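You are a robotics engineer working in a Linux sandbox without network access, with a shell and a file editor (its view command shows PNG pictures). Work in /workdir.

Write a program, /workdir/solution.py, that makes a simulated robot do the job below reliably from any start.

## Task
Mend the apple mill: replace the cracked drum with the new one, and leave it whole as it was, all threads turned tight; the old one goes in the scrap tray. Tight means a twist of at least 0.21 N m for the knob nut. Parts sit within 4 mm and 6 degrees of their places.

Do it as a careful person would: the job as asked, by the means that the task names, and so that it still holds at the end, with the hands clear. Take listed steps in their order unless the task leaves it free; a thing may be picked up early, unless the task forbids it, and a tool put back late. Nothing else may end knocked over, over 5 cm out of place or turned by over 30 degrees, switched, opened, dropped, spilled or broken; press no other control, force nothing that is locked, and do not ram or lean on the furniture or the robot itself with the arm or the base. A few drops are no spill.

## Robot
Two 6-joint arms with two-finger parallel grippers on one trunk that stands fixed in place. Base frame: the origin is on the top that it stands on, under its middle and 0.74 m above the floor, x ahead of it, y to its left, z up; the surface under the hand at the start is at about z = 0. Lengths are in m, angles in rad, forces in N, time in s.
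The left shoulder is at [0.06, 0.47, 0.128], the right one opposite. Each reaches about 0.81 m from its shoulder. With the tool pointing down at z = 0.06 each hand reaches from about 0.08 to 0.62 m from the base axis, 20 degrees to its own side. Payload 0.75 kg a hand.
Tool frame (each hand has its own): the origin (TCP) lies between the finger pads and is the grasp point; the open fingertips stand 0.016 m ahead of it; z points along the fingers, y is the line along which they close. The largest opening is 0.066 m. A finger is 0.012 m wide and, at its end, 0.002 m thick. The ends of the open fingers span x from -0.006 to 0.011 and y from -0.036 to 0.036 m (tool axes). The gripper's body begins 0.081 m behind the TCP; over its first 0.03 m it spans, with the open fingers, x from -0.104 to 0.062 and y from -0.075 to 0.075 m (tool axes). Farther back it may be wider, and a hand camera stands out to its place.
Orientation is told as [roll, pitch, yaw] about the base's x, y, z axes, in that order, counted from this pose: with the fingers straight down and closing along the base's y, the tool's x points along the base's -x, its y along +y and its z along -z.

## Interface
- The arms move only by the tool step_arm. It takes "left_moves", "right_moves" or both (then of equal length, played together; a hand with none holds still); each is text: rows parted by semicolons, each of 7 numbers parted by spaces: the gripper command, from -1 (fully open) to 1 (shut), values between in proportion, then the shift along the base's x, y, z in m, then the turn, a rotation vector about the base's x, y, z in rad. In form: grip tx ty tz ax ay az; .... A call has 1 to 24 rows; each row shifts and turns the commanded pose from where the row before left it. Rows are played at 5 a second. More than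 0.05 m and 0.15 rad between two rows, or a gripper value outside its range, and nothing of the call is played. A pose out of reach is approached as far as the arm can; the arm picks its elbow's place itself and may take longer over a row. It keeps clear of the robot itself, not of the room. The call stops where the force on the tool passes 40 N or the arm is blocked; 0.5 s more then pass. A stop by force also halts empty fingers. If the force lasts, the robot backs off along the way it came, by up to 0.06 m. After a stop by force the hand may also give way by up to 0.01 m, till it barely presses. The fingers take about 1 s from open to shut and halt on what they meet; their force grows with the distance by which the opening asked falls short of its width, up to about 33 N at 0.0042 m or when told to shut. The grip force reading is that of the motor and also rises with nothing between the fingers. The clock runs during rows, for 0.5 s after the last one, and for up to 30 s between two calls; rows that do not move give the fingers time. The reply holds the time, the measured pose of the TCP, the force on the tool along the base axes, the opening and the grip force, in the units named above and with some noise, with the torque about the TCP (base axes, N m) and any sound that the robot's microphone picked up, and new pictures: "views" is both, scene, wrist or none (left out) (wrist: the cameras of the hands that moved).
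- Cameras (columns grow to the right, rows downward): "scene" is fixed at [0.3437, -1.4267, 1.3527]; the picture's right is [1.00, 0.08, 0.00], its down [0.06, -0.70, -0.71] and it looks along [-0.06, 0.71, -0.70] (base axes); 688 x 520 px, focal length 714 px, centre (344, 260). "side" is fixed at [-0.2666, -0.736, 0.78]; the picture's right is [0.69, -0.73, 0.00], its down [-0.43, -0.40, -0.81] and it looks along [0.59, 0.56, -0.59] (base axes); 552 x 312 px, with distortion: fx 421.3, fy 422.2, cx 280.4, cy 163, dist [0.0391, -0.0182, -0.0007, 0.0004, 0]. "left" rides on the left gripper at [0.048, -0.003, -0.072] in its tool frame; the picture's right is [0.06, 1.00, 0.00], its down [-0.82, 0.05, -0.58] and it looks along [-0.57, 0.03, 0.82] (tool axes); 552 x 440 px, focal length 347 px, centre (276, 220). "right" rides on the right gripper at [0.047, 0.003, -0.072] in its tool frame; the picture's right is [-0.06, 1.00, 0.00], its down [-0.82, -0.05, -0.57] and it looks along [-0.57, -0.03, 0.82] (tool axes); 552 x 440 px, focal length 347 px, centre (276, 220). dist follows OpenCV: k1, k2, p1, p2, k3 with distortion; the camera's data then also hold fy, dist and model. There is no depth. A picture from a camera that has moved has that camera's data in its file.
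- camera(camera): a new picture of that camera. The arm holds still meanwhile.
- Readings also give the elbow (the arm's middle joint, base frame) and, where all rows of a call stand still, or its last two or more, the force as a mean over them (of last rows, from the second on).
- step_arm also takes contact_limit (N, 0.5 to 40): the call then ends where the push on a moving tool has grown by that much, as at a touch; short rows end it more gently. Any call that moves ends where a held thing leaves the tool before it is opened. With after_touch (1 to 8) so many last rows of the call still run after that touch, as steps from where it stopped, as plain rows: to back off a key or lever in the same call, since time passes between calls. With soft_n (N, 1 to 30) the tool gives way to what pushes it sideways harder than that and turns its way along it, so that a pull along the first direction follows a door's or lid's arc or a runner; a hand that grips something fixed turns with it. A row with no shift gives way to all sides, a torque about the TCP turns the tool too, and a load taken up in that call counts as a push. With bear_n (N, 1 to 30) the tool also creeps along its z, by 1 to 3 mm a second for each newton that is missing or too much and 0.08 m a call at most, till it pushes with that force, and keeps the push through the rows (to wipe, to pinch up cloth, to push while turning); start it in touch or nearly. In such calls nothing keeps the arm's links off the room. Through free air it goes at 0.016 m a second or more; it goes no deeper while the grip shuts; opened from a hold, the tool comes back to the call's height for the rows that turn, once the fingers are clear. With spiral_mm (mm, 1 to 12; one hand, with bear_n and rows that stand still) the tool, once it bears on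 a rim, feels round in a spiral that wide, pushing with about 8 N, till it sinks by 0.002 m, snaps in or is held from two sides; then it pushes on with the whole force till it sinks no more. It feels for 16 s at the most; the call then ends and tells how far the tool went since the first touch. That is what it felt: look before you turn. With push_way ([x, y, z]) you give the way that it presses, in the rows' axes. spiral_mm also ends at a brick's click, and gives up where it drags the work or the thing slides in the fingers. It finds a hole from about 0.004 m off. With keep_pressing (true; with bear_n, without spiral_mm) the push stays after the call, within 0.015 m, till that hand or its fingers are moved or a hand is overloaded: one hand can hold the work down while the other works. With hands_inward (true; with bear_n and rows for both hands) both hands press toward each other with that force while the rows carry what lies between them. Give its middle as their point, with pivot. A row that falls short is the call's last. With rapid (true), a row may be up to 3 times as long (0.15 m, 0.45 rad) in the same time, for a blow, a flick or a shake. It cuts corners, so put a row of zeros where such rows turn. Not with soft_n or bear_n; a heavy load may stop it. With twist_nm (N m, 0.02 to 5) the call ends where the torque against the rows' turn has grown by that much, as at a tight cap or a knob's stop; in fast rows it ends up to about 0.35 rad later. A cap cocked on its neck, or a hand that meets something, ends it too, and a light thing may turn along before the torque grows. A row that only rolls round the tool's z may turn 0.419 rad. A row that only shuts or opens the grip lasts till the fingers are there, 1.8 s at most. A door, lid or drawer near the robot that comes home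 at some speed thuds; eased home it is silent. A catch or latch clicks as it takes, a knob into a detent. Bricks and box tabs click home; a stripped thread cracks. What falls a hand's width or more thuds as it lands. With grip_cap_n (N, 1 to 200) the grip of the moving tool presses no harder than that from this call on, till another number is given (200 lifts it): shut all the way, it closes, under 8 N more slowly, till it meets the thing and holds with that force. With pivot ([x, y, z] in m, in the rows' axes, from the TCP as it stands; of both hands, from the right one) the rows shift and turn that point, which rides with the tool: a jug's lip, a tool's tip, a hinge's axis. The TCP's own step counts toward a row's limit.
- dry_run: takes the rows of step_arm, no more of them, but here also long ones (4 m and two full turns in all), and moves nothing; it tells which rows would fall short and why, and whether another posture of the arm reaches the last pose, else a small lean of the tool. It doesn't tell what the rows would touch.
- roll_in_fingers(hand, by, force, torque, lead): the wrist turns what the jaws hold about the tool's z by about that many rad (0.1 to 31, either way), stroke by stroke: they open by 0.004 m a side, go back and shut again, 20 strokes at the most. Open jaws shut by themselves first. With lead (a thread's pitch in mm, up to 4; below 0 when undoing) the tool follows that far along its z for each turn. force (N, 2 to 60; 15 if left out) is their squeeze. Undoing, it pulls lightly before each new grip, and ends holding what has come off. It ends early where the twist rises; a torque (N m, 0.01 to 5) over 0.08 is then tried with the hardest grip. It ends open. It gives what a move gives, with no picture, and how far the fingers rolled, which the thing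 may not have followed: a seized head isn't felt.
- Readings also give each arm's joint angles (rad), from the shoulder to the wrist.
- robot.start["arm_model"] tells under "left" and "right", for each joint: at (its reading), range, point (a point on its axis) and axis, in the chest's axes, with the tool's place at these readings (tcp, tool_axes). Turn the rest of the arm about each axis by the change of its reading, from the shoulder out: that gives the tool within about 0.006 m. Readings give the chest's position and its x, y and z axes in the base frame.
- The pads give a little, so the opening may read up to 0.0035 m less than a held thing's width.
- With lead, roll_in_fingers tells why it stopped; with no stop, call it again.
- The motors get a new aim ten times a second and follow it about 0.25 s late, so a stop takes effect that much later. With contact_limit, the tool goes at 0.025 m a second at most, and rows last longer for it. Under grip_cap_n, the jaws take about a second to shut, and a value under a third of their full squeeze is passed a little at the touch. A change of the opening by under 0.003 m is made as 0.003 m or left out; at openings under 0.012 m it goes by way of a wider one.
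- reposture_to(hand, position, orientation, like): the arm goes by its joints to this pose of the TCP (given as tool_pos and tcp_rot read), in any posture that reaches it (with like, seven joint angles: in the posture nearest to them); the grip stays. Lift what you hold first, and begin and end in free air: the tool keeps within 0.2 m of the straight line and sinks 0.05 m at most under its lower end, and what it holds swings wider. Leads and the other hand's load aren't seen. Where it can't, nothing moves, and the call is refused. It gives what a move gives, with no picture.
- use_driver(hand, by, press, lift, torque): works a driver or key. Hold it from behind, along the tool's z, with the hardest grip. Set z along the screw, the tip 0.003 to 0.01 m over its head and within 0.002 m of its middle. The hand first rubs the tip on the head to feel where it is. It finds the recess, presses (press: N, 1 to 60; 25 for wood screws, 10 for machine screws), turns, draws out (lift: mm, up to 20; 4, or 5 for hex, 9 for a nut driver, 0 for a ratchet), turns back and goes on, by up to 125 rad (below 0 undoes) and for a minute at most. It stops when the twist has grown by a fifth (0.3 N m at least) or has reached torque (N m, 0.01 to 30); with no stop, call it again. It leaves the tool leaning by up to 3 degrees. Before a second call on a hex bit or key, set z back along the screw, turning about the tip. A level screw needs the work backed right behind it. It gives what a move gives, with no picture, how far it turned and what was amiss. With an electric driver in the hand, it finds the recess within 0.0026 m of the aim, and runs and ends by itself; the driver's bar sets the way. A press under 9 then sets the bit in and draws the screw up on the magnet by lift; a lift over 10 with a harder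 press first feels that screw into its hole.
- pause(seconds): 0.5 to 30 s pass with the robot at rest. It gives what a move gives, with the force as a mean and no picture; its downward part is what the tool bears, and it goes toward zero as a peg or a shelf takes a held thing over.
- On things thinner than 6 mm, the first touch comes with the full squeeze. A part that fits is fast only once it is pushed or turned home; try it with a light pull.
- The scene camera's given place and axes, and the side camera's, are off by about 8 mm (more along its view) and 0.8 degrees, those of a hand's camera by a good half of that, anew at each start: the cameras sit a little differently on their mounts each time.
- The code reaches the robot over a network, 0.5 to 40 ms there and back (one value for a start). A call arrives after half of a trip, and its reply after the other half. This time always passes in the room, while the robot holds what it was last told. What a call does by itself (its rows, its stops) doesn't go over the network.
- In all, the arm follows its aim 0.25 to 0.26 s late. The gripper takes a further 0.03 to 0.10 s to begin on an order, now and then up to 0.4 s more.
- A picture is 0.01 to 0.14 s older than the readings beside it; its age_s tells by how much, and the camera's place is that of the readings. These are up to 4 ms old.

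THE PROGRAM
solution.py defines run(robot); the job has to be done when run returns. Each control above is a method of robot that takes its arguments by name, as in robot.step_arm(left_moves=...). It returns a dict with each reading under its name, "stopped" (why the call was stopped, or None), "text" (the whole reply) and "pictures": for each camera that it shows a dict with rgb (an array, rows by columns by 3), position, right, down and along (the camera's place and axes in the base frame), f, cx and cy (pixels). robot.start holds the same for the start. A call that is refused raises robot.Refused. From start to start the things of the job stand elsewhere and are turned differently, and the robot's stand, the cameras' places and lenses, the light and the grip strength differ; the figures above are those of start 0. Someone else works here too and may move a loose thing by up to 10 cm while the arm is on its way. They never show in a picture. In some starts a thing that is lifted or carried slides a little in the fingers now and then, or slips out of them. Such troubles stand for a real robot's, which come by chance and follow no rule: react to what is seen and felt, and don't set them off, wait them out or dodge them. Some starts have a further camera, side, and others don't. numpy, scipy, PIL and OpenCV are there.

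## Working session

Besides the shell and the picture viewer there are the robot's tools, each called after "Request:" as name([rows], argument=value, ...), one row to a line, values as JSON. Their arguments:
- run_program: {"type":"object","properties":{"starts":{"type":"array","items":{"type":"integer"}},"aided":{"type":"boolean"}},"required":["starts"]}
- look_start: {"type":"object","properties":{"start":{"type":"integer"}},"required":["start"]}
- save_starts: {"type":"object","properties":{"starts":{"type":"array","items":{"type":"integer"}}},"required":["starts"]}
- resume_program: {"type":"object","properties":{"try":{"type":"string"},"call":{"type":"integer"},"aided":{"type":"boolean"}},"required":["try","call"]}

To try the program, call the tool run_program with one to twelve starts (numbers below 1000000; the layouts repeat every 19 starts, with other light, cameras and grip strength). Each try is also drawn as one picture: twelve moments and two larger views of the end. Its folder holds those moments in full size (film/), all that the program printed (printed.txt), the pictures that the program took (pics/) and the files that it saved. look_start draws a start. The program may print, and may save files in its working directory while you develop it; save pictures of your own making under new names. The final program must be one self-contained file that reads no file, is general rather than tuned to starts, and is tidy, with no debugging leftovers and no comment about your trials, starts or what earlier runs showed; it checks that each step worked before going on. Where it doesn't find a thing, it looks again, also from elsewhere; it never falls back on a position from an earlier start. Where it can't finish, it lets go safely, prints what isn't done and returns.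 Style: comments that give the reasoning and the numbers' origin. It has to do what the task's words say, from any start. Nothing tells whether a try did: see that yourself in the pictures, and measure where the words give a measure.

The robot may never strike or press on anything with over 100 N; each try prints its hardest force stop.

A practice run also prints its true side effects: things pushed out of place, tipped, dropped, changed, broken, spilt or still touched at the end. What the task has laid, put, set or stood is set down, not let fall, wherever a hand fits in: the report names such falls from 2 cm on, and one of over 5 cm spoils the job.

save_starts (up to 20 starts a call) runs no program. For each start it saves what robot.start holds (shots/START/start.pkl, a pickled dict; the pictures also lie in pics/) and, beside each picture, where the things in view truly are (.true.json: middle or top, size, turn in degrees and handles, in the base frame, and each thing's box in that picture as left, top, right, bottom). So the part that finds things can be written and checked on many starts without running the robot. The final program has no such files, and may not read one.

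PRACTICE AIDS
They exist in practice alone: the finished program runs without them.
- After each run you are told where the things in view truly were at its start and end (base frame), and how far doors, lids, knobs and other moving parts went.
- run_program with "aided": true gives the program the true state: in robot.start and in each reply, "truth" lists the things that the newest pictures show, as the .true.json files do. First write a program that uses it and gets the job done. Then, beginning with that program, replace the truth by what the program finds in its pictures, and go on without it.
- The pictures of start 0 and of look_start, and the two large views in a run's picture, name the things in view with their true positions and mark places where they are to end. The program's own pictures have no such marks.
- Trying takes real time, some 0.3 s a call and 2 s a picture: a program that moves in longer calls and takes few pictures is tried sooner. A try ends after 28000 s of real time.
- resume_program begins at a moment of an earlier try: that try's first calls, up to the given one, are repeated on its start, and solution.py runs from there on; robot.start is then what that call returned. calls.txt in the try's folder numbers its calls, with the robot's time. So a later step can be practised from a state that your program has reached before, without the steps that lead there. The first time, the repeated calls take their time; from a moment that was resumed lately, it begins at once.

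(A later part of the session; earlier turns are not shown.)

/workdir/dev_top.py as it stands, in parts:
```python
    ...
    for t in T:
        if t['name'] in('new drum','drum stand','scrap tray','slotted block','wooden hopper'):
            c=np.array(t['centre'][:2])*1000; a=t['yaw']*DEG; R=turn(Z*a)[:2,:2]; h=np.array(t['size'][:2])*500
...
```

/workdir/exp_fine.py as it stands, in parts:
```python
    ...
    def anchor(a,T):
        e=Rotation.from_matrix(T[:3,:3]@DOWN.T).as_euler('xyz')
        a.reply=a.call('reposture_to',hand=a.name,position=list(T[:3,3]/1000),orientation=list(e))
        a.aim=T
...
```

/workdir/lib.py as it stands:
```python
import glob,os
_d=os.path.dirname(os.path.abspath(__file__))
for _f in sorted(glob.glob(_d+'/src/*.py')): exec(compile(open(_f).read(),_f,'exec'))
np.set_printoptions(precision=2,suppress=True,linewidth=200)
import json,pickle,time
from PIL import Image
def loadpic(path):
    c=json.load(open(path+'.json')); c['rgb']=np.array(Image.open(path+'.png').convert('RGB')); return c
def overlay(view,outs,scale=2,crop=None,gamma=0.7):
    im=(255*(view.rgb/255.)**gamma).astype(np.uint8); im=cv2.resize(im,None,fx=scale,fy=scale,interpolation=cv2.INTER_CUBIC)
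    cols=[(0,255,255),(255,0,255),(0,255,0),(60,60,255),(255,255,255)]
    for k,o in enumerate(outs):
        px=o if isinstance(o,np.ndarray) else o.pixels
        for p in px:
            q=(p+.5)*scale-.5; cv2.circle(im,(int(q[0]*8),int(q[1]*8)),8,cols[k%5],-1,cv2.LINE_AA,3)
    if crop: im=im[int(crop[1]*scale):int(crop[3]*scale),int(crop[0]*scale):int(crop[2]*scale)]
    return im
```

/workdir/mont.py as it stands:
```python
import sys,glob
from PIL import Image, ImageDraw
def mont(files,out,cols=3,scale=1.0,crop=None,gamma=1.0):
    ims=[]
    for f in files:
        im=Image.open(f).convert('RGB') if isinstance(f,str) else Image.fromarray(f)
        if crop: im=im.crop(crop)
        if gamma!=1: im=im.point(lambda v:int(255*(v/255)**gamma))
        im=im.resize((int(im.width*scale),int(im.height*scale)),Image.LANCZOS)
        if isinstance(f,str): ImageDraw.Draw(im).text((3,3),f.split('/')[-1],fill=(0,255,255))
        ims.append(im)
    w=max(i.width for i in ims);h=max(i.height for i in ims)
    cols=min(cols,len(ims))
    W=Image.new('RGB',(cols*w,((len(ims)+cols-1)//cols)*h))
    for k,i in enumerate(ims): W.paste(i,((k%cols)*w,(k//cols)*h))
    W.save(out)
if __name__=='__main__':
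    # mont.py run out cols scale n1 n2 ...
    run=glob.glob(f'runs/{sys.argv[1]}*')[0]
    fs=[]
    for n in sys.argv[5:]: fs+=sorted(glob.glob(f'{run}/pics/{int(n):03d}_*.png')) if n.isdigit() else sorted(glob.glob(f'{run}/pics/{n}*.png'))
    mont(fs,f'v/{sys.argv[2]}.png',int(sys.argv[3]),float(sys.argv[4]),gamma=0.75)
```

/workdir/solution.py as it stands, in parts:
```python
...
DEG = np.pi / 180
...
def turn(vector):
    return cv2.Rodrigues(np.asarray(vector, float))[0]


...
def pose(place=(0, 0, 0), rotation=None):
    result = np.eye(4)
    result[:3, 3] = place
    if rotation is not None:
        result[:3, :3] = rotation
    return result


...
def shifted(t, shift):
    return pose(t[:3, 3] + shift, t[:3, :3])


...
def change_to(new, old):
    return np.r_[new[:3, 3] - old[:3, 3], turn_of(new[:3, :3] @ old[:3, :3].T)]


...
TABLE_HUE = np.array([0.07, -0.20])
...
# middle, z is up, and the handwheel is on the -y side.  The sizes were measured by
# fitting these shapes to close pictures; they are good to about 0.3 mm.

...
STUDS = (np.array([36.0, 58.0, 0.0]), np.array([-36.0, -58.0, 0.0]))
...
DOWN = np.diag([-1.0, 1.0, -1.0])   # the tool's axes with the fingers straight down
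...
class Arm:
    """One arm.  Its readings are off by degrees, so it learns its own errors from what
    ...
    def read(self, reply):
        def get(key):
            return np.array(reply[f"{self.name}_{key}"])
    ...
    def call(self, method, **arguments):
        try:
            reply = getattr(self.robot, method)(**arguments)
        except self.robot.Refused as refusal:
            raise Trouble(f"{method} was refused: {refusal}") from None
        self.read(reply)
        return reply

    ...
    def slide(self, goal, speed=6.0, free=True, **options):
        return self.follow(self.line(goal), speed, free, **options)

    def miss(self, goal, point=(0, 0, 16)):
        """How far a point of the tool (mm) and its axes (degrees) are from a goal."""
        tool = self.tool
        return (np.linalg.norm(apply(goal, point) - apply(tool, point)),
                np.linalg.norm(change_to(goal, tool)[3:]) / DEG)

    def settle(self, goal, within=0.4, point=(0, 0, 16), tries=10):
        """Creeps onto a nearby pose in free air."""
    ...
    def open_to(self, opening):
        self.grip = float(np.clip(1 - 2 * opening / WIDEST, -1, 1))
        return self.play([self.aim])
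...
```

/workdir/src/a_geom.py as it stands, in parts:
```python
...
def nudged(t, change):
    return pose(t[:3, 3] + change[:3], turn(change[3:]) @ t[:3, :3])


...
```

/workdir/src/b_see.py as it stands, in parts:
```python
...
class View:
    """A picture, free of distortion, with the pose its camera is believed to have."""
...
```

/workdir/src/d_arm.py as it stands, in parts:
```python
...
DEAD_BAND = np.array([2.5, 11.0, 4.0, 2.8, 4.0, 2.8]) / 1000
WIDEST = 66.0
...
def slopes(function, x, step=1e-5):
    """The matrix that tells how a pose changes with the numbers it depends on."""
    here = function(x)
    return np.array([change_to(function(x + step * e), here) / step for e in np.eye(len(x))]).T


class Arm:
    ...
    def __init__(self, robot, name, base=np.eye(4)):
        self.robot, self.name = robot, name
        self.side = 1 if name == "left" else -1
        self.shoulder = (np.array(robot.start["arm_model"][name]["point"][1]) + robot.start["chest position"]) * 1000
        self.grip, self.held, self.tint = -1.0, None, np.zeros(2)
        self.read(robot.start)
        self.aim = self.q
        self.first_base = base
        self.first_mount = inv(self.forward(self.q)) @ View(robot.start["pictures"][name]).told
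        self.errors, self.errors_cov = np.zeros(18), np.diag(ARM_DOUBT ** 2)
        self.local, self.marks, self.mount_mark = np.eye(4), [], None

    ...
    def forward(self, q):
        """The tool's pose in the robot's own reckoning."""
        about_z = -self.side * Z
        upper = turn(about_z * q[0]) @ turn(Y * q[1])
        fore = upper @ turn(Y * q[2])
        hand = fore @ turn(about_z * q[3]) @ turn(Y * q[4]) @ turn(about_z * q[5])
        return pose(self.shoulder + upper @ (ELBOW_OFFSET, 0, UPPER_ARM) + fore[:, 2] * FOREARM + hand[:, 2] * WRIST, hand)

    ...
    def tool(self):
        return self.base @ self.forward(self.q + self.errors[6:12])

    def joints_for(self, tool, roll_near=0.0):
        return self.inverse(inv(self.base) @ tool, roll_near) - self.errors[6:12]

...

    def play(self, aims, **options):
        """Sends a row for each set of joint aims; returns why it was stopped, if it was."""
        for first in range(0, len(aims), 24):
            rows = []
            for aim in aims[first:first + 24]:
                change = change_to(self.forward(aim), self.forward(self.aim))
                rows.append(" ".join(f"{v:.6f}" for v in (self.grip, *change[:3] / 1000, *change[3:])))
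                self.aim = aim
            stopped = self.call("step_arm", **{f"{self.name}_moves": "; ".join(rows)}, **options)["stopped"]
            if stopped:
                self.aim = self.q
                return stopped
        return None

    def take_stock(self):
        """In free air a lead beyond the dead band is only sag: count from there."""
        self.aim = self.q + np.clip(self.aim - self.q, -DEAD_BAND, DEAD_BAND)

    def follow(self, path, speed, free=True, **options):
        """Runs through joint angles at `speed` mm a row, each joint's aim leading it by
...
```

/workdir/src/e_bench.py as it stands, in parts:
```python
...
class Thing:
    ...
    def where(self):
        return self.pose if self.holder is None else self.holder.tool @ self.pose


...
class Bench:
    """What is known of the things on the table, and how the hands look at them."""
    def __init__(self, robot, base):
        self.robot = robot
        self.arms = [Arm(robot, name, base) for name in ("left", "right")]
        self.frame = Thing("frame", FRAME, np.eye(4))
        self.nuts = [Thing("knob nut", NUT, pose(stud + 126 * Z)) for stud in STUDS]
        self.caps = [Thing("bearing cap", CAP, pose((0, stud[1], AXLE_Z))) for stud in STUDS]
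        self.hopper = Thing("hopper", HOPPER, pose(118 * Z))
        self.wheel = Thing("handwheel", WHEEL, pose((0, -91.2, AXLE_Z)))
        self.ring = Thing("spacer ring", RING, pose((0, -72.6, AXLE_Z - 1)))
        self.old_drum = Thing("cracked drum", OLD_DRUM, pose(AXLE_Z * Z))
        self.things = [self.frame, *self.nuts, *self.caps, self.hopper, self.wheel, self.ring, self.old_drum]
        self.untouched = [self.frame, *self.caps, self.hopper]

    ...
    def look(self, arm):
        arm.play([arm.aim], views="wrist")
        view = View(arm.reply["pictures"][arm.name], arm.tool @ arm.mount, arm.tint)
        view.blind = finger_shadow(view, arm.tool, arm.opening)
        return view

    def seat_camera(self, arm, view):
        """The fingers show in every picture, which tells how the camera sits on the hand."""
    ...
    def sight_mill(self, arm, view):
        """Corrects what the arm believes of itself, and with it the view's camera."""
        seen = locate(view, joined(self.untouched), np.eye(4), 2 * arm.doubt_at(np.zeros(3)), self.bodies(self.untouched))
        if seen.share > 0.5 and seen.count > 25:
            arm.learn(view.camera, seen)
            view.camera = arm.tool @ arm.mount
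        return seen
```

View /workdir/v/a.png

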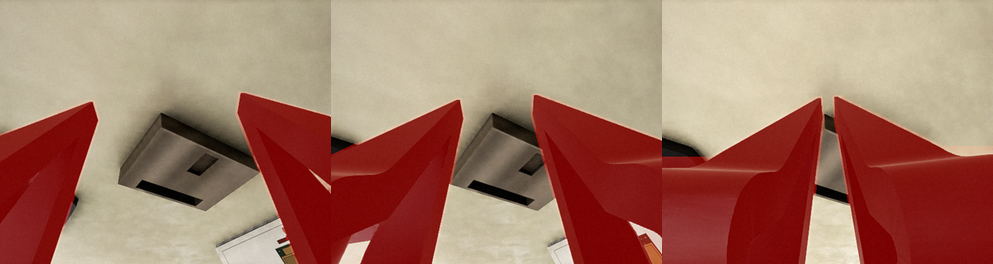

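```bash
cd /workdir && cat > harness.py <<'E'


# ---- dev harness (never part of the final file)
import pickle, base64, zlib, time, io
np.set_printoptions(precision=1, suppress=True, linewidth=220)
class Proxy:
    def __init__(s, robot, n=0): s._r, s.n, s.start, s.Refused, s.log, s.truth = robot, n, robot.start, robot.Refused, [], {}; s.note(robot.start)
    def note(s, r):
        for t in r.get('truth') or []: s.truth[t['name']] = t
        s.last = r
    def __getattr__(s, k):
        f = getattr(s._r, k)
        def g(**a):
            s.n += 1
            r = f(**a); s.note(r); return r
        return g
class _P(pickle.Pickler):
    def persistent_id(s, o):
        if isinstance(o, Proxy): return 'robot'
        if isinstance(o, Shape):
            for k, v in globals().items():
                if v is o: return 'g:' + k
        if isinstance(o, type) and globals().get(o.__name__) is o and o.__module__ == Arm.__module__: return 'g:' + o.__name__
        if isinstance(o, dict) and 'pictures' in o: return 'start'
        if isinstance(o, View): return 'none'
def checkpoint(robot, name, state):
    b = io.BytesIO(); _P(b).dump(state); open(f'ck_{name}_{robot.n}.pkl', 'wb').write(b.getvalue()); print('CHECKPOINT', name, robot.n)
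def restore(robot):
    class U(pickle.Unpickler):
        def persistent_load(s, k): return robot if k == 'robot' else robot.start if k == 'start' else None if k == 'none' else globals()[k[2:]]
    robot.n = STATE_N
    return U(io.BytesIO(zlib.decompress(base64.b64decode(STATE)))).load()
def d6(c): return np.r_[c[:3], c[3:] / DEG]
def keep(robot, view, name, **more):
    pickle.dump(dict(n=robot.n, camera=view.camera, **more), open(f'view_{robot.n:04d}_{name}.pkl', 'wb'))
def true(robot, name):
    return [(np.array(t.get('centre', t.get('top'))) * 1000, t['yaw'], t.get('tilt')) for t in robot.last.get('truth') or [] if t['name'] == name]
E
cat > mk.sh <<'E'
#!/bin/sh
# mk.sh [experiment.py [checkpoint.pkl]] -> solution.py   (no args: the final file)
if [ -z "$1" ]; then cat src/*.py > solution.py; else
cat src/*.py harness.py > solution.py
if [ -n "$2" ]; then python3 -c "
import sys,zlib,base64
f=sys.argv[1]; print('STATE=%r\nSTATE_N=%s'%(base64.b64encode(zlib.compress(open(f,'rb').read())).decode(),f[:-4].split('_')[-1]))" $2 >> solution.py; else echo "STATE=None" >> solution.py; fi
cat $1 >> solution.py; fi
python3 -m py_compile solution.py
E
cat > exp1.py <<'E'
def hand(place, heading=0, lean=(0,0,0)):
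    return pose(place, turn(np.array(lean)*DEG) @ turn(Z*heading*DEG) @ DOWN)
def table_tint(view):
    c=view.colour[~view.blind]; c=c[(c[:,2]>4.4)&(abs(c[:,0]-.07)<.15)&(abs(c[:,1]+.2)<.2)]
    return np.median(c[:,:2],0)-TABLE_HUE
def sight(robot,b,a,name):
    v=b.look(a); before=a.tool; s=b.sight_mill(a,v)
    print(robot.n,a.name,name,'share %.2f n %d'%(s.share,s.count),'jump',d6(change_to(a.tool,before)),'local',d6(change_to(a.local@a.tool,a.tool)))
    keep(robot,v,name,tool=a.tool,opening=a.opening,arm=a.name,tint=a.tint); return v
def run(robot):
    robot=Proxy(robot)
    m=np.array(robot.truth['wooden hopper']['centre'])*1000*[1,1,0]
    b=Bench(robot,pose(-m)); L,R=b.arms
    for a in b.arms: a.slide(hand((0,a.side*330-m[1],320),0),30)
    for a in (L,R):
        s=a.side
        for k,(p,h,l) in enumerate([((-40,s*170,320),-s*70,(0,0,0)),((-90,s*90,290),-s*30,(-s*10,0,0)),((60,s*120,280),-s*110,(-s*10,0,0)),((0,s*190,200),-s*90,(-s*20,0,0)),((-70,s*140,170),-s*50,(0,-15,0)),((-60,s*60,260),0,(0,0,0)),((20,s*100,250),-s*90,(s*5,0,0))]):
            a.slide(hand(p,h,l),25)
            if k==0:
                v=b.look(a); a.tint=table_tint(v); f=b.seat_camera(a,v); print('tint',a.tint*100,'fingers',f.share,d6(a.errors[12:]))
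            sight(robot,b,a,'cal')
        print(a.name,d6(a.errors[:6]),a.errors[6:12]/DEG,d6(a.errors[12:]))
        if a is L: a.slide(hand((0,330,320),0),30)
    checkpoint(robot,'cal',b)
    a=R; g=hand(STUDS[1]+Z*197,0)
    a.slide(shifted(g,Z*45),20); sight(robot,b,a,'hover')
    a.settle(shifted(g,Z*30)); a.slide(g,5); print(a.settle(g),a.miss(g)); sight(robot,b,a,'at')
    a.open_to(42)
    for k in range(3):
        r=a.call('roll_in_fingers',hand=a.name,by=-31,lead=-1.25,force=20)
        print(r['text'].split('chest axes')[-1][-400:], r['stopped'], 'tool',d6(change_to(a.tool,g)),a.opening, r['t'])
        print({k:v for k,v in r.items() if not k.startswith(('left','right','text','pictures','truth'))})
        robot.camera(camera='right')
        print(true(robot,'knob nut'))
        if a.opening<33: break
E
./mk.sh exp1.py
```

```text
(no output)
```

Request:
run_program(starts=[8], aided=true)

```text
start 8: the program ran to its end; ended at 315 s after 64 calls; force stops 0; side effects: none; picture: runs/009_start8/film.png
truly, at the start (base frame, m): new drum middle [0.064, 0.144, 0.024], turned -124.0 degrees; spacer ring middle [0.255, -0.133, 0.089], turned 90.0 degrees; handwheel middle [0.255, -0.164, 0.09], turned 90.0 degrees; bearing cap middle [0.255, -0.002, 0.104], turned -90.0 degrees; bearing cap middle [0.255, -0.118, 0.104], turned -90.0 degrees; wooden hopper middle [0.255, -0.06, 0.146], turned -90.0 degrees; knob nut middle [0.291, -0.002, 0.166], turned -90.0 degrees; knob nut middle [0.219, -0.118, 0.166], turned -90.0 degrees; cracked drum middle [0.255, -0.077, 0.09], turned -90.0 degrees; scrap tray inside top [0.43, 0.2, 0.004], turned -90.0 degrees; drum stand middle [0.27, 0.19, 0.018], turned -90.0 degrees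; leaflet middle [0.495, -0.257, 0.133], turned -95.0 degrees; scrap tray middle [0.43, 0.2, 0.013], turned -90.0 degrees; slotted block middle [0.23, -0.322, 0.009], turned -90.0 degrees
truly, at the end (base frame, m): new drum middle [0.064, 0.144, 0.024], turned -124.0 degrees; spacer ring middle [0.255, -0.133, 0.089], turned 90.0 degrees; handwheel middle [0.255, -0.164, 0.09], turned 90.0 degrees; bearing cap middle [0.255, -0.002, 0.104], turned -90.0 degrees; bearing cap middle [0.255, -0.118, 0.104], turned -90.0 degrees; wooden hopper middle [0.255, -0.06, 0.146], turned -90.0 degrees; knob nut middle [0.291, -0.002, 0.166], turned -90.0 degrees; knob nut middle [0.219, -0.118, 0.171], turned -30.0 degrees; cracked drum middle [0.255, -0.077, 0.09], turned -90.0 degrees; scrap tray inside top [0.43, 0.2, 0.004], turned -90.0 degrees; slotted block middle [0.23, -0.322, 0.009], turned -90.0 degrees; drum stand middle [0.27, 0.19, 0.018], turned -90.0 degrees; leaflet middle [0.495, -0.257, 0.133], turned -95.0 degrees; scrap tray middle [0.43, 0.2, 0.013], turned -90.0 degrees
 0.2 -0.4]
tint [-1.4  3.5] fingers 0.73637499483853 [ 1.5 -0.6  2.3  0.2  0.1  0.2]
21 right cal share 0.60 n 223 jump [12.8 -2.6 -0.2 -4.1 -3.8  0.7] local [ 0.  0.  0. -0. -0.  0.]
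23 right cal share 0.77 n 392 jump [ 0.4  0.7  0.3  0.  -0.1 -0.2] local [ 0.   0.   0.1 -0.  -0.  -0.1]
25 right cal share 0.80 n 309 jump [-1.8  2.1 -0.4 -0.1  0.   0.1] local [-0.2  0.1 -0.2  0.  -0.1 -0. ]
27 right cal share 0.83 n 265 jump [ 0.1 -0.4 -0.1  0.1 -0.1  0.1] local [ 0.1 -0.1 -0.2  0.1 -0.1  0.1]
29 right cal share 0.78 n 226 jump [-0.5  0.3  0.2 -0.1  0.2 -0.2] local [-0.2  0.  -0.1 -0.   0.  -0.1]
31 right cal share 0.85 n 399 jump [ 0.  -0.  -0.2  0.  -0.  -0.1] local [-0.  -0.  -0.2  0.  -0.  -0.1]
33 right cal share 0.74 n 333 jump [-0.2  0.3 -0.6  0.1  0.  -0. ] local [-0.2  0.1 -0.5  0.1 -0.  -0.1]
right [-1.6  3.  -0.2 -0.5  0.1  0.9] [ 0.7 -0.3  0.9 -5.4  0.4 -0.5] [ 1.5 -0.3  2.4  0.3  0.1  0.2]
CHECKPOINT cal 33
35 right hover share 0.77 n 315 jump [ 0.3 -0.4  0.4 -0.1  0.1  0. ] local [ 0.2 -0.1 -0.1 -0.   0.1 -0.1]
False (np.float64(0.8479655286598904), np.float64(0.45353263854216724))
57 right at share 0.83 n 364 jump [-0.   0.3 -0.3 -0.  -0.1 -0. ] local [ 0.1  0.2 -0.3 -0.  -0.1 -0.1]
: [[1.0, 0.0, 0.0], [0.0, 1.0, 0.0], [0.0, 0.0, 1.0]]
fingers rolled: -7.226
strokes: 4 None tool [  -0.3   -0.2    6.     1.5    0.3 -143.1] 65.9 165.4
{'stopped': None, 't': 165.4, 'chest position': [-0.0002, -0.0002, 0.1279], 'chest axes': [[1.0, 0.0, 0.0], [0.0, 1.0, 0.0], [0.0, 0.0, 1.0]], 'fingers rolled': -7.226, 'strokes': 4}
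[(array([291.,  -2., 166.]), -90.0, 0), (array([ 219., -118.,  167.]), -32.0, 0)]
: [[1.0, 0.0, 0.0], [0.0, 1.0, 0.0], [0.0, 0.0, 1.0]]
fingers rolled: -12.566
strokes: 5 None tool [  -0.3   -0.2   10.7    1.3    0.  -138.2] 66.10000000000001 247.0
{'stopped': None, 't': 247.0, 'chest position': [-0.0002, -0.0002, 0.1279], 'chest axes': [[1.0, 0.0, 0.0], [0.0, 1.0, 0.0], [0.0, 0.0, 1.0]], 'fingers rolled': -12.566, 'strokes': 5}
[(array([291.,  -2., 166.]), -90.0, 0), (array([ 219., -118.,  170.]), -28.0, 0)]
: [[1.0, 0.0, 0.0], [0.0, 1.0, 0.0], [0.0, 0.0, 1.0]]
fingers rolled: -6.301
strokes: 6 None tool [   0.7    0.5   18.8    1.5    0.2 -141.7] 46.800000000000004 314.9
{'stopped': None, 't': 314.9, 'chest position': [-0.0002, -0.0002, 0.1279], 'chest axes': [[1.0, 0.0, 0.0], [0.0, 1.0, 0.0], [0.0, 0.0, 1.0]], 'fingers rolled': -6.301, 'strokes': 6}
[(array([291.,  -2., 166.]), -90.0, 0), (array([ 219., -118.,  171.]), -30.0, 0)]
```

```bash
cd /workdir && tail -12 runs/009_start8/calls.txt | cut -c1-260; head -12 runs/009_start8/printed.txt; python3 mont.py 009 a 4 0.8 57 60 62 64
```

```text
53 94.7 s step_arm
54 95.6 s step_arm
55 96.5 s step_arm
56 97.4 s step_arm
57 98.1 s step_arm
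58 99.5 s step_arm
59 165.4 s roll_in_fingers
60 165.5 s camera
61 247.0 s roll_in_fingers
62 247.0 s camera
63 314.9 s roll_in_fingers
64 314.9 s camera
tint [-1.6  0.3] fingers 0.6920602834019753 [ 3.6  1.3 -4.1  0.1  0.1 -0.4]
5 left cal share 0.82 n 357 jump [-1.3 -4.5 -0.1 -0.5 -0.6 -1.4] local [-0. -0. -0. -0. -0. -0.]
7 left cal share 0.81 n 438 jump [ 1.  -0.6 -1.  -0.2 -0.3  0. ] local [ 0.1  0.  -0.2 -0.1 -0.  -0. ]
9 left cal share 0.85 n 383 jump [-0.4 -0.2  0.2  0.4  0.   0.1] local [-0.   0.   0.1  0.1  0.   0. ]
11 left cal share 0.89 n 384 jump [-0.6  1.2 -1.  -0.  -0.   0.1] local [ 0.1  0.1 -0.1  0.   0.   0. ]
13 left cal share 0.79 n 315 jump [-0.4 -0.4 -0.2  0.1 -0.  -0.1] local [-0.2 -0.2 -0.2  0.1 -0.  -0.1]
15 left cal share 0.86 n 408 jump [ 0.3  0.9 -0.4 -0.3 -0.1  0.1] local [ 0.1  0.3 -0.4 -0.2 -0.   0. ]
17 left cal share 0.82 n 414 jump [-0.2 -0.   0.3  0.1  0.1  0.1] local [-0.1  0.1 -0.1 -0.1  0.   0.1]
left [-1.5  0.7  0.5  0.2 -0.2  0.1] [ 0.2  0.2  0.2 -0.4 -1.3 -1.4] [ 3.5  1.7 -4.2  0.4  0.2 -0.4]
tint [-1.4  3.5] fingers 0.73637499483853 [ 1.5 -0.6  2.3  0.2  0.1  0.2]
21 right cal share 0.60 n 223 jump [12.8 -2.6 -0.2 -4.1 -3.8  0.7] local [ 0.  0.  0. -0. -0.  0.]
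23 right cal share 0.77 n 392 jump [ 0.4  0.7  0.3  0.  -0.1 -0.2] local [ 0.   0.   0.1 -0.  -0.  -0.1]Traceback (most recent call last):
  File "/workdir/mont.py", line 22, in <module>
    mont(fs,f'v/{sys.argv[2]}.png',int(sys.argv[3]),float(sys.argv[4]),gamma=0.75)
    ~~~~^^^^^^^^^^^^^^^^^^^^^^^^^^^^^^^^^^^^^^^^^^^^^^^^^^^^^^^^^^^^^^^^^^^^^^^^^^
  File "/workdir/mont.py", line 12, in mont
    w=max(i.width for i in ims);h=max(i.height for i in ims)
ValueError: max() iterable argument is empty
```

View /workdir/v/a.png

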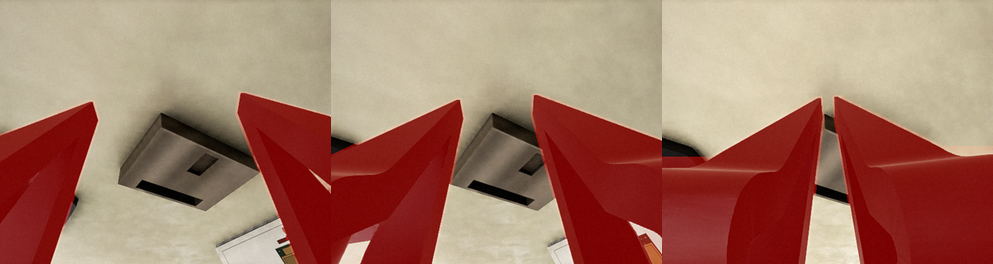

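```bash
cd /workdir && ls runs/009_start8/pics | grep png | tr '\n' ' '; ls runs/009_start8 | tr '\n' ' '; head -8 runs/009_start8/calls.txt
```

```text
000_left.png 000_right.png 000_scene.png 000_side.png 005_left.png 006_left.png 009_left.png 012_left.png 014_left.png 017_left.png 019_left.png 022_left.png 026_right.png 027_right.png 030_right.png 032_right.png 035_right.png 038_right.png 040_right.png 043_right.png 046_right.png 071_right.png 076_right.png 079_right.png 082_right.png calls.txt ck_cal_33.pkl film film.png pics printed.txt solution.py view_0005_cal.pkl view_0007_cal.pkl view_0009_cal.pkl view_0011_cal.pkl view_0013_cal.pkl view_0015_cal.pkl view_0017_cal.pkl view_0021_cal.pkl view_0023_cal.pkl view_0025_cal.pkl view_0027_cal.pkl view_0029_cal.pkl view_0031_cal.pkl view_0033_cal.pkl view_0035_hover.pkl view_0057_at.pkl 1 2.8 s step_arm
2 5.5 s step_arm
3 9.1 s step_arm
4 9.8 s step_arm
5 11.1 s step_arm
6 14.2 s step_arm
7 14.9 s step_arm
8 19.1 s step_arm
```

```bash
cd /workdir
python3 - <<'E'
s=open('/workdir/harness.py').read()
s=s.replace('''    pickle.dump(dict(n=robot.n, camera=view.camera, **more), open(f'view_{robot.n:04d}_{name}.pkl', 'wb'))''','''    pickle.dump(dict(n=robot.n, camera=view.camera, png=cv2.imencode('.png', view.rgb)[1], f=view.f, centre=view.centre, blind=np.packbits(view.blind), **more), open(f'view_{robot.n:04d}_{name}.pkl', 'wb'))
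def hand(place, heading=0, lean=(0,0,0)):
    return pose(place, turn(np.array(lean)*DEG) @ turn(Z*heading*DEG) @ DOWN)
def sight(robot,b,a,name,learn=True):
    v=b.look(a); before=a.tool
    if learn:
        s=b.sight_mill(a,v)
        print(robot.n,a.name,name,'share %.2f n %d'%(s.share,s.count),'jump',d6(change_to(a.tool,before)))
    keep(robot,v,name,tool=a.tool,opening=a.opening,arm=a.name,tint=a.tint,truth=robot.last.get('truth')); return v
def extra(r): return {k:v for k,v in r.items() if not k.startswith(('left','right','text','pictures','truth','chest')) and v is not None}''')
open('/workdir/harness.py','w').write(s)
s=open('/workdir/lib.py').read()
s+='''
def loadview(run,n):
    f=sorted(glob.glob(f'{_d}/runs/{run}*/view_{int(n):04d}_*.pkl'))[0]; d=pickle.load(open(f,'rb'))
    rgb=cv2.imdecode(d['png'],1); C=d['camera']
    v=View(dict(rgb=rgb,f=d['f'],cx=d['centre'][0]+.5,cy=d['centre'][1]+.5,position=C[:3,3]/1000,right=C[:3,0],down=C[:3,1],along=C[:3,2]),C,d.get('tint',(0,0)))
    v.blind=np.unpackbits(d['blind'])[:v.blind.size].reshape(v.blind.shape)>0; v.d=d; v.name=f.split('/')[-1][5:-4]
    return v
def d6(c): return np.r_[c[:3], c[3:] / DEG]
def label(im,t):
    im=np.ascontiguousarray(im); cv2.putText(im,t,(4,14),0,.5,(0,255,255),1); return im
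'''
open('/workdir/lib.py','w').write(s)
E
cat > mv.py <<'E'
# mv.py RUN COLS SCALE n|name ...   -> v/a.png
import sys
from lib import *
from mont import mont
run=sys.argv[1]; ns=[]
for a in sys.argv[4:]:
    ns+=[a] if a.isdigit() else [f.split('view_')[1][:4] for f in sorted(glob.glob(f'runs/{run}*/view_*_{a}*.pkl'))]
ims=[]
for n in ns:
    v=loadview(run,n); ims.append(label(overlay(v,v.d.get('marks',[]),float(sys.argv[3])),v.name))
mont(ims,'v/a.png',int(sys.argv[2]))
E
cat > exp2.py <<'E'
def unscrew(robot,b,a,k):
    nut=b.nuts[k]; g=hand(STUDS[k]+Z*197,0)
    def rolled(g,q6):
        q=a.joints_for(g); return g@pose((0,0,0),turn(-a.side*Z*(q6-q[5])))
    start=-2.7*a.side
    a.slide(shifted(g,Z*35),20); a.open_to(46); sight(robot,b,a,'hover')
    a.follow([np.r_[a.q[:5],start]],60); a.slide(rolled(g,start),5)
    for i in range(16):
        n0=robot.n; ok=a.settle(rolled(g,start),1.0,tries=4); m=a.miss(rolled(g,start))
        a.open_to(0); w=a.opening; t0=a.torque[2]; z0=a.tool[2,3]
        g=shifted(g,Z*1.25*5.4/2/np.pi); q=a.joints_for(g); q[5]=-start
        n=14; d=q-a.q; d[:5]=(q-a.joints_for(shifted(g,-Z*1.07)))[:5]
        st=a.play([a.aim+d*(j+1)/n for j in range(n)]); t1=a.torque[2]; z1=a.tool[2,3]; keepaim=a.aim
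        a.slide(shifted(a.tool,Z*7),4,free=False); rise=a.tool[2,3]-z1
        print(i,'calls',robot.n-n0,np.round(m,1),'w',w,a.opening,'tq',t0,t1,'z %.1f %.1f rise %.1f'%(z0,z1,rise),a.force,st,extra(a.reply))
        if rise>4: break
        a.play([keepaim]); a.open_to(42); a.take_stock()
        a.play([a.aim+np.r_[0,0,0,0,0,(start-a.aim[5])*(j+1)/14] for j in range(14)])
    sight(robot,b,a,'free',False); print(true(robot,'knob nut'))
    a.slide(shifted(a.tool,Z*20),4); sight(robot,b,a,'up',False); print(true(robot,'knob nut'),d6(change_to(a.tool,g)))
def run(robot):
    robot=Proxy(robot); b=restore(robot); L,R=b.arms
    unscrew(robot,b,R,1)
    checkpoint(robot,'nutB',b)
E
./mk.sh exp2.py runs/009_start8/ck_cal_33.pkl
```

```text
(no output)
```

Request:
resume_program(try="009_start8", call=33, aided=true)

```text
start 8: the program ran to its end; ended at 179 s after 75 calls; force stops 0; side effects: mill nut is still touched; picture: runs/010_start8/film.png
truly, at the start (base frame, m): new drum middle [0.064, 0.144, 0.024], turned -124.0 degrees; spacer ring middle [0.255, -0.133, 0.089], turned 90.0 degrees; handwheel middle [0.255, -0.164, 0.09], turned 90.0 degrees; bearing cap middle [0.255, -0.002, 0.104], turned -90.0 degrees; bearing cap middle [0.255, -0.118, 0.104], turned -90.0 degrees; wooden hopper middle [0.255, -0.06, 0.146], turned -90.0 degrees; knob nut middle [0.291, -0.002, 0.166], turned -90.0 degrees; knob nut middle [0.219, -0.118, 0.166], turned -90.0 degrees; cracked drum middle [0.255, -0.077, 0.09], turned -90.0 degrees; scrap tray inside top [0.43, 0.2, 0.004], turned -90.0 degrees; drum stand middle [0.27, 0.19, 0.018], turned -90.0 degrees; leaflet middle [0.495, -0.257, 0.133], turned -95.0 degrees; scrap tray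 middle [0.43, 0.2, 0.013], turned -90.0 degrees; slotted block middle [0.23, -0.322, 0.009], turned -90.0 degrees
truly, at the end (base frame, m): new drum middle [0.064, 0.144, 0.024], turned -124.0 degrees; spacer ring middle [0.255, -0.133, 0.089], turned 90.0 degrees; handwheel middle [0.255, -0.164, 0.09], turned 90.0 degrees; bearing cap middle [0.255, -0.002, 0.104], turned -90.0 degrees; bearing cap middle [0.255, -0.118, 0.104], turned -90.0 degrees; wooden hopper middle [0.255, -0.06, 0.146], turned -90.0 degrees; knob nut middle [0.291, -0.002, 0.166], turned -90.0 degrees; knob nut middle [0.221, -0.12, 0.212], turned -80.0 degrees; cracked drum middle [0.255, -0.077, 0.09], turned -90.0 degrees; scrap tray inside top [0.43, 0.2, 0.004], turned -90.0 degrees; slotted block middle [0.23, -0.322, 0.009], turned -90.0 degrees; drum stand middle [0.27, 0.19, 0.018], turned -90.0 degrees; leaflet middle [0.495, -0.257, 0.133], turned -95.0 degrees; scrap tray middle [0.43, 0.2, 0.013], turned -90.0 degrees
36 right hover share 0.72 n 290 jump [ 0.4 -0.3  0.4 -0.1  0.1  0.1]
0 calls 7 [1.6 0.8] w 31.5 31.7 tq 0.03 -0.02 z 195.7 197.8 rise 0.4 [ -1.8  -4.7 -27.9] None {'t': 91.5}
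1 calls 7 [1.6 0.9] w 31.0 30.099999999999998 tq 0.05 -0.06 z 197.6 199.1 rise 0.3 [ -1.3  -2.  -19.6] None {'t': 106.2}
2 calls 7 [1.3 1.3] w 29.5 29.5 tq 0.03 0.0 z 199.1 200.8 rise 0.3 [ -0.8   0.3 -20.1] None {'t': 120.1}
3 calls 7 [2.  1.6] w 30.200000000000003 29.7 tq 0.0 0.01 z 200.3 202.2 rise 0.3 [ -0.8   0.1 -26.6] None {'t': 133.9}
4 calls 7 [2.1 1.4] w 30.200000000000003 29.9 tq 0.0 0.01 z 201.5 203.9 rise 0.3 [ -1.5  -0.5 -25.3] None {'t': 147.8}
5 calls 7 [2.2 1.4] w 30.4 29.9 tq 0.02 0.01 z 202.7 205.0 rise 0.4 [ -1.2  -1.2 -24.8] None {'t': 162.0}
6 calls 7 [3.  1.2] w 31.0 30.200000000000003 tq 0.01 0.0 z 205.2 207.6 rise 11.7 [-1.4 -2.  -4.2] None {'t': 176.1}
[(array([291.,  -2., 166.]), -90.0, 0), (array([ 220., -119.,  186.]), -80.0, 1)]
[(array([291.,  -2., 166.]), -90.0, 0), (array([ 221., -120.,  212.]), -80.0, 1)] [   3.5    0.    41.2    1.1   -4.7 -139.3]
CHECKPOINT nutB 108
```

```bash
cd /workdir && python3 - <<'E'
s=open('src/d_arm.py').read()
i=s.index('    def play(self'); 
s=s[:i]+'''    def anchor(self):
        """Rows count from the commanded pose, which a stop leaves unknown; this sets it."""
        self.aim = self.q + self.sag
        aim = self.forward(self.aim)
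        self.call("reposture_to", hand=self.name, position=list(aim[:3, 3] / 1000),
                  orientation=list(Rotation.from_matrix(aim[:3, :3] @ DOWN).as_euler("xyz")),
                  like=list(np.insert(self.q, 2, 0)))
        self.anchored = True

    def play(self, aims, **options):
        """Sends a row for each set of joint aims; returns why it was stopped, if it was."""
        for first in range(0, len(aims), 24):
            rows = []
            for aim in aims[first:first + 24]:
                change = change_to(self.forward(aim), self.forward(self.aim))
                rows.append(" ".join(f"{v:.7f}" for v in (self.grip, *change[:3] / 1000, *change[3:])))
                self.aim = aim
            stopped = self.call("step_arm", **{f"{self.name}_moves": "; ".join(rows)}, **options)["stopped"]
            if stopped:
                self.aim, self.anchored = self.q, False
                return stopped
        return None

    @property
    def lead(self):
        """How far each joint's aim leads it, apart from what bears the arm's weight."""
        return self.aim - self.sag - self.q

    def follow(self, path, speed, free=True, **options):
        """Runs through joint angles at `speed` mm a row, each joint's aim leading it by
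        its dead band, so that the tool keeps to the path."""
        path = np.array([self.q, *path])
        tools = [self.forward(q) for q in path]
        steps = [change_to(b, a) for a, b in zip(tools, tools[1:])]
        travel = np.cumsum([0] + [max(np.linalg.norm(s[:3]), 230 * np.linalg.norm(s[3:]), 1e-6) for s in steps])
        # Fast moves begin and end gently.
        rows = int(np.ceil(travel[-1] / speed)) + (3 if speed > 8 else 0)
        pace = np.minimum(np.minimum(np.arange(rows) + 1, rows - np.arange(rows)), 3 if speed > 8 else 1)
        marks = np.cumsum(pace) / pace.sum() * travel[-1]
        angles = np.array([np.interp(marks, travel, joint) for joint in path.T]).T
        lead, run, aims = np.clip(self.lead, -DEAD_BAND, DEAD_BAND), np.zeros(6), []
        for step, q in zip(np.diff([self.q, *angles], axis=0), angles):
            lead = np.clip(lead + 4 * step, -DEAD_BAND, DEAD_BAND)
            run = np.where(step * run > 0, run + step, step)
            aims.append(q + self.sag + lead)
        stopped = self.play(aims, **options)
        if free and not stopped:
            # A joint that has just slid some way rests at the end of its dead band.
            expected = np.where(abs(run) > DEAD_BAND, lead, np.clip(self.lead, -DEAD_BAND, DEAD_BAND))
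            self.sag = self.sag + 0.8 * (self.lead - expected)
        return stopped

    def line(self, goal, start=None, roll_near=None):
        """Joint angles along the straight way between two poses of the tool."""
        start = self.tool if start is None else start
        change, path = change_to(goal, start), []
        roll = self.q[5] if roll_near is None else roll_near
        for share in np.linspace(0, 1, 2 + int(max(np.linalg.norm(change[:3]) / 6, np.linalg.norm(change[3:]) / 0.05)))[1:]:
            path.append(self.joints_for(nudged(start, change * share), roll))
            roll = path[-1][5]
        return path

    def slide(self, goal, speed=6.0, free=True, **options):
        return self.follow(self.line(goal), speed, free, **options)

    def settle(self, goal, way=-Z, within=0.6, point=(0, 0, 16), tries=8, back=5.0):
        """Brings a point of the tool onto the line that leads through its goal along `way`.

        The joints stick and slip, so creeping up on a goal fails.  Instead the arm backs
        off and comes in again, each time with its aim mended by the last miss."""
        wanted, spot = self.joints_for(goal, self.q[5]), pose(point)
        run = wanted - self.joints_for(shifted(goal, -back * way), self.q[5])
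        sign = np.where(run < 0, -1, 1)
        end = wanted + sign * DEAD_BAND
        start = wanted - sign * (DEAD_BAND + np.maximum(abs(run), 0.004))
        self.trace = []
        for attempt in range(tries + 1):
            miss = change_to(goal @ spot, self.tool @ spot)
            along = miss[:3] @ way
            across, askew = np.linalg.norm(miss[:3] - along * way), np.linalg.norm(miss[3:]) / DEG
            self.trace.append('%.1f/%.1f/%.1f' % (across, along, askew))
            near = abs(along) < max(1.5, within) and askew < max(0.7, within)
            if near and across < within or attempt == tries:
                return near and across < within
            # What is left of a small miss is for the wrist, whose jerks are the finest.
            rows = slopes(lambda q: self.base @ self.forward(q) @ spot, self.q + self.errors[6:12])[:3, 3:5]
            flat = np.eye(3) - np.outer(way, way)
            step = np.linalg.solve(rows.T @ flat @ rows + 60 ** 2 * np.eye(2), rows.T @ flat @ miss[:3])
            if near and across < 1.5 and np.linalg.norm(flat @ (miss[:3] - rows @ step)) < 0.6 * within:
                aim = self.aim.copy()
                aim[3:5] += step + (abs(step) > 0.001) * np.sign(step) * np.maximum(0.7 * DEAD_BAND[3:5] - np.sign(step) * self.lead[3:5], 0)
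                self.play([aim])
                self.trace[-1] += 'w'
            else:
                self.play([self.sag + start + (end - start) * share for share in (0, 0, 0, 0.4, 0.7, 0.9, 1, 1)])
                self.sag = self.sag + 0.7 * (wanted - self.q)

    def open_to(self, opening):
        self.grip = float(np.clip(1 - 2 * opening / WIDEST, -1, 1))
        return self.play([self.aim])
'''
s=s.replace('''        self.aim = self.q
        self.first_base''','''        self.aim, self.sag, self.anchored = self.q, np.array([0, -0.011, -0.009, 0, 0, 0]), False
        self.first_base''')
open('src/d_arm.py','w').write(s)
E
cat > exp3.py <<'E'
def run(robot):
    robot=Proxy(robot); rng=np.random.default_rng(0)
    L,R=[Arm(robot,n) for n in ('left','right')]
    for a in (L,R): a.anchor()
    L.slide(hand((250,400,300)),30); a=R
    for c,way in (((255,-180,200),-Z),((291,-2,222),-Z),((200,-300,60),-Z),((255,-200,135),Y),((150,-160,100),Y)):
        a.slide(hand((c[0],c[1],235)),25)
        for k in range(5):
            g=nudged(hand(c),np.r_[rng.uniform(-1,1,3)*3,rng.uniform(-1,1,3)*0.01])
            a.slide(shifted(g,-way*(10 if c[2]>210 else 20)),8); a.slide(g,5); ok=a.settle(g,way,0.4)
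            tr=' '.join(a.trace); a.slide(shifted(g,way*4),2); m=change_to(a.tool@pose((0,0,16)),g@pose((0,0,16)))[:3]
            print(c,tr,'| on',m-4*way)
        print('sag',a.sag*1000)
        a.slide(hand((c[0],c[1],235)),25)
E
./mk.sh exp3.py
```

```text
(no output)
```

Request:
run_program(starts=[8], aided=true)

```text
start 8: the program ran to its end; ended at 234 s after 164 calls; force stops 0; side effects: none; picture: runs/011_start8/film.png
truly, at the start (base frame, m): new drum middle [0.064, 0.144, 0.024], turned -124.0 degrees; spacer ring middle [0.255, -0.133, 0.089], turned 90.0 degrees; handwheel middle [0.255, -0.164, 0.09], turned 90.0 degrees; bearing cap middle [0.255, -0.002, 0.104], turned -90.0 degrees; bearing cap middle [0.255, -0.118, 0.104], turned -90.0 degrees; wooden hopper middle [0.255, -0.06, 0.146], turned -90.0 degrees; knob nut middle [0.291, -0.002, 0.166], turned -90.0 degrees; knob nut middle [0.219, -0.118, 0.166], turned -90.0 degrees; cracked drum middle [0.255, -0.077, 0.09], turned -90.0 degrees; scrap tray inside top [0.43, 0.2, 0.004], turned -90.0 degrees; drum stand middle [0.27, 0.19, 0.018], turned -90.0 degrees; leaflet middle [0.495, -0.257, 0.133], turned -95.0 degrees; scrap tray middle [0.43, 0.2, 0.013], turned -90.0 degrees; slotted block middle [0.23, -0.322, 0.009], turned -90.0 degrees
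truly, at the end (base frame, m): new drum middle [0.064, 0.144, 0.024], turned -124.0 degrees; spacer ring middle [0.255, -0.132, 0.089], turned 180.0 degrees; handwheel middle [0.256, -0.162, 0.089], turned 180.0 degrees; bearing cap middle [0.255, -0.002, 0.104], turned -90.0 degrees; bearing cap middle [0.255, -0.118, 0.104], turned -90.0 degrees; wooden hopper middle [0.255, -0.06, 0.146], turned -90.0 degrees; knob nut middle [0.291, -0.002, 0.166], turned -90.0 degrees; knob nut middle [0.219, -0.118, 0.166], turned -90.0 degrees; cracked drum middle [0.255, -0.076, 0.09], turned -90.0 degrees; scrap tray inside top [0.43, 0.2, 0.004], turned -90.0 degrees; slotted block middle [0.23, -0.322, 0.009], turned -90.0 degrees; drum stand middle [0.27, 0.19, 0.018], turned -90.0 degrees; leaflet middle [0.495, -0.257, 0.133], turned -95.0 degrees; scrap tray middle [0.43, 0.2, 0.013], turned -90.0 degrees
(255, -180, 200) 0.6/1.3/0.2w 0.6/0.5/0.5w 0.7/-0.8/0.5w 0.6/-1.0/0.4w 1.3/-0.9/0.1w 0.1/-1.0/0.3 | on [ 0.  -0.2 -0.2]
(255, -180, 200) 1.8/1.6/0.7 0.5/0.9/0.5w 0.1/0.4/0.4 | on [ 0.2 -0.6  0.4]
(255, -180, 200) 1.3/2.4/0.5 1.0/0.1/0.5w 0.6/-1.4/0.2w 0.5/-1.5/0.2w 0.8/-1.6/0.3 0.4/0.2/0.2 | on [ 0.   0.  -0.1]
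(255, -180, 200) 0.6/1.8/0.3 0.7/0.7/0.5w 0.3/-1.8/0.3 0.4/-1.0/0.3w 0.3/-1.2/0.4 | on [0.4 0.2 0.1]
(255, -180, 200) 1.0/1.6/0.5 0.8/-0.2/0.3w 0.2/-0.3/0.2 | on [0.3 0.1 0. ]
sag [  0.5 -14.   -6.   -2.5   1.7  -2. ]
(291, -2, 222) 1.1/5.3/1.1 0.9/-1.6/0.2 1.0/-0.1/0.3w 0.4/0.1/0.3 | on [ 0.2  0.8 -0.6]
(291, -2, 222) 3.4/-5.0/0.5 0.6/4.2/0.3 0.4/5.6/0.4 0.8/-3.4/0.5 0.5/-0.7/0.1w 1.6/5.5/0.8 1.3/2.6/0.5 0.2/-2.7/0.4 0.7/3.9/0.7 | on [-0.6 -0.1 -0.7]
(291, -2, 222) 0.5/-2.0/0.2 0.7/-1.5/0.3w 0.2/-1.3/0.4 | on [-0.3  0.1  0.3]
(291, -2, 222) 4.1/4.4/0.7 1.8/-2.4/0.3 1.0/-0.0/0.3w 0.6/-0.4/0.4w 0.6/0.6/0.3w 1.1/6.5/1.5 0.6/0.8/0.3w 1.0/12.5/1.7 0.2/-1.5/0.4 | on [-0.1  0.8  1.8]
(291, -2, 222) 0.2/-2.6/0.1 0.6/-0.4/0.2w 0.4/-0.4/0.4 | on [ 0.2 -0.4 -0.4]
sag [ -2.4 -25.  -11.7   5.6   4.9  -3.9]
(200, -300, 60) 1.0/0.3/0.1w 1.1/-0.5/0.5w 1.1/-0.6/0.5w 0.4/-1.2/0.5w 0.1/-1.4/0.4 | on [-0.5  0.3 -0.6]
(200, -300, 60) 1.5/0.0/0.5 1.3/-0.1/0.3w 0.3/-0.4/0.3 | on [-0.4  0.   0.2]
(200, -300, 60) 1.0/0.0/0.1w 0.4/-1.0/0.3w 0.6/-1.1/0.5w 0.4/-1.2/0.5 | on [ 0.7 -0.1  0.2]
(200, -300, 60) 1.3/-0.2/0.1w 0.3/-1.3/0.4 | on [ 0.3  0.6 -0.5]
(200, -300, 60) 0.8/-0.3/0.2w 0.7/-1.7/0.6 0.3/0.0/0.2 | on [-0.4  0.4  0. ]
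sag [ -2.3 -13.7  -3.6   1.1   2.1  -4.6]
(255, -200, 135) 1.8/2.0/0.3 0.5/1.1/0.4w 0.5/0.4/0.2 0.7/-0.0/0.2w 0.3/-0.6/0.2 | on [ 0.4 -2.4  0.1]
(255, -200, 135) 1.9/2.0/0.3 0.4/0.6/0.3 0.4/0.1/0.2 0.2/0.0/0.1 | on [ 0.7 -0.2  0.4]
(255, -200, 135) 2.1/1.9/0.4 0.3/1.0/0.2 | on [ 0.8 -1.3 -0.1]
(255, -200, 135) 1.9/1.3/0.3 1.2/-0.5/0.5 0.4/-0.3/0.1w 0.3/-0.8/0.3 | on [ 2.1 -0.7  0.5]
(255, -200, 135) 2.0/0.9/0.2 1.1/0.4/0.3 0.5/-0.8/0.2 0.8/-0.6/0.2w 0.3/-0.4/0.1 | on [ 0.6 -0.2  0.2]
sag [  0.5 -14.7  -8.4   0.7   1.6  -3.3]
(150, -160, 100) 1.0/0.6/0.0 0.4/0.9/0.4 | on [ 0.2  0.2 -1.1]
(150, -160, 100) 2.1/2.5/0.3 0.4/0.5/0.3 | on [-0.4  1.6  0.3]
(150, -160, 100) 2.3/2.1/0.4 0.3/0.3/0.3 | on [ 0.8 -0.5 -0.1]
(150, -160, 100) 1.3/2.1/0.3 0.4/0.6/0.2 0.3/0.2/0.2 | on [-0.3  0.3  0.1]
(150, -160, 100) 1.7/2.6/0.6 1.0/-0.0/0.2 0.4/0.8/0.3w 0.3/0.3/0.3 | on [ 0.3 -0.5 -0.2]
sag [  3.6  -9.  -11.5   2.2  -2.7 -10.7]
```

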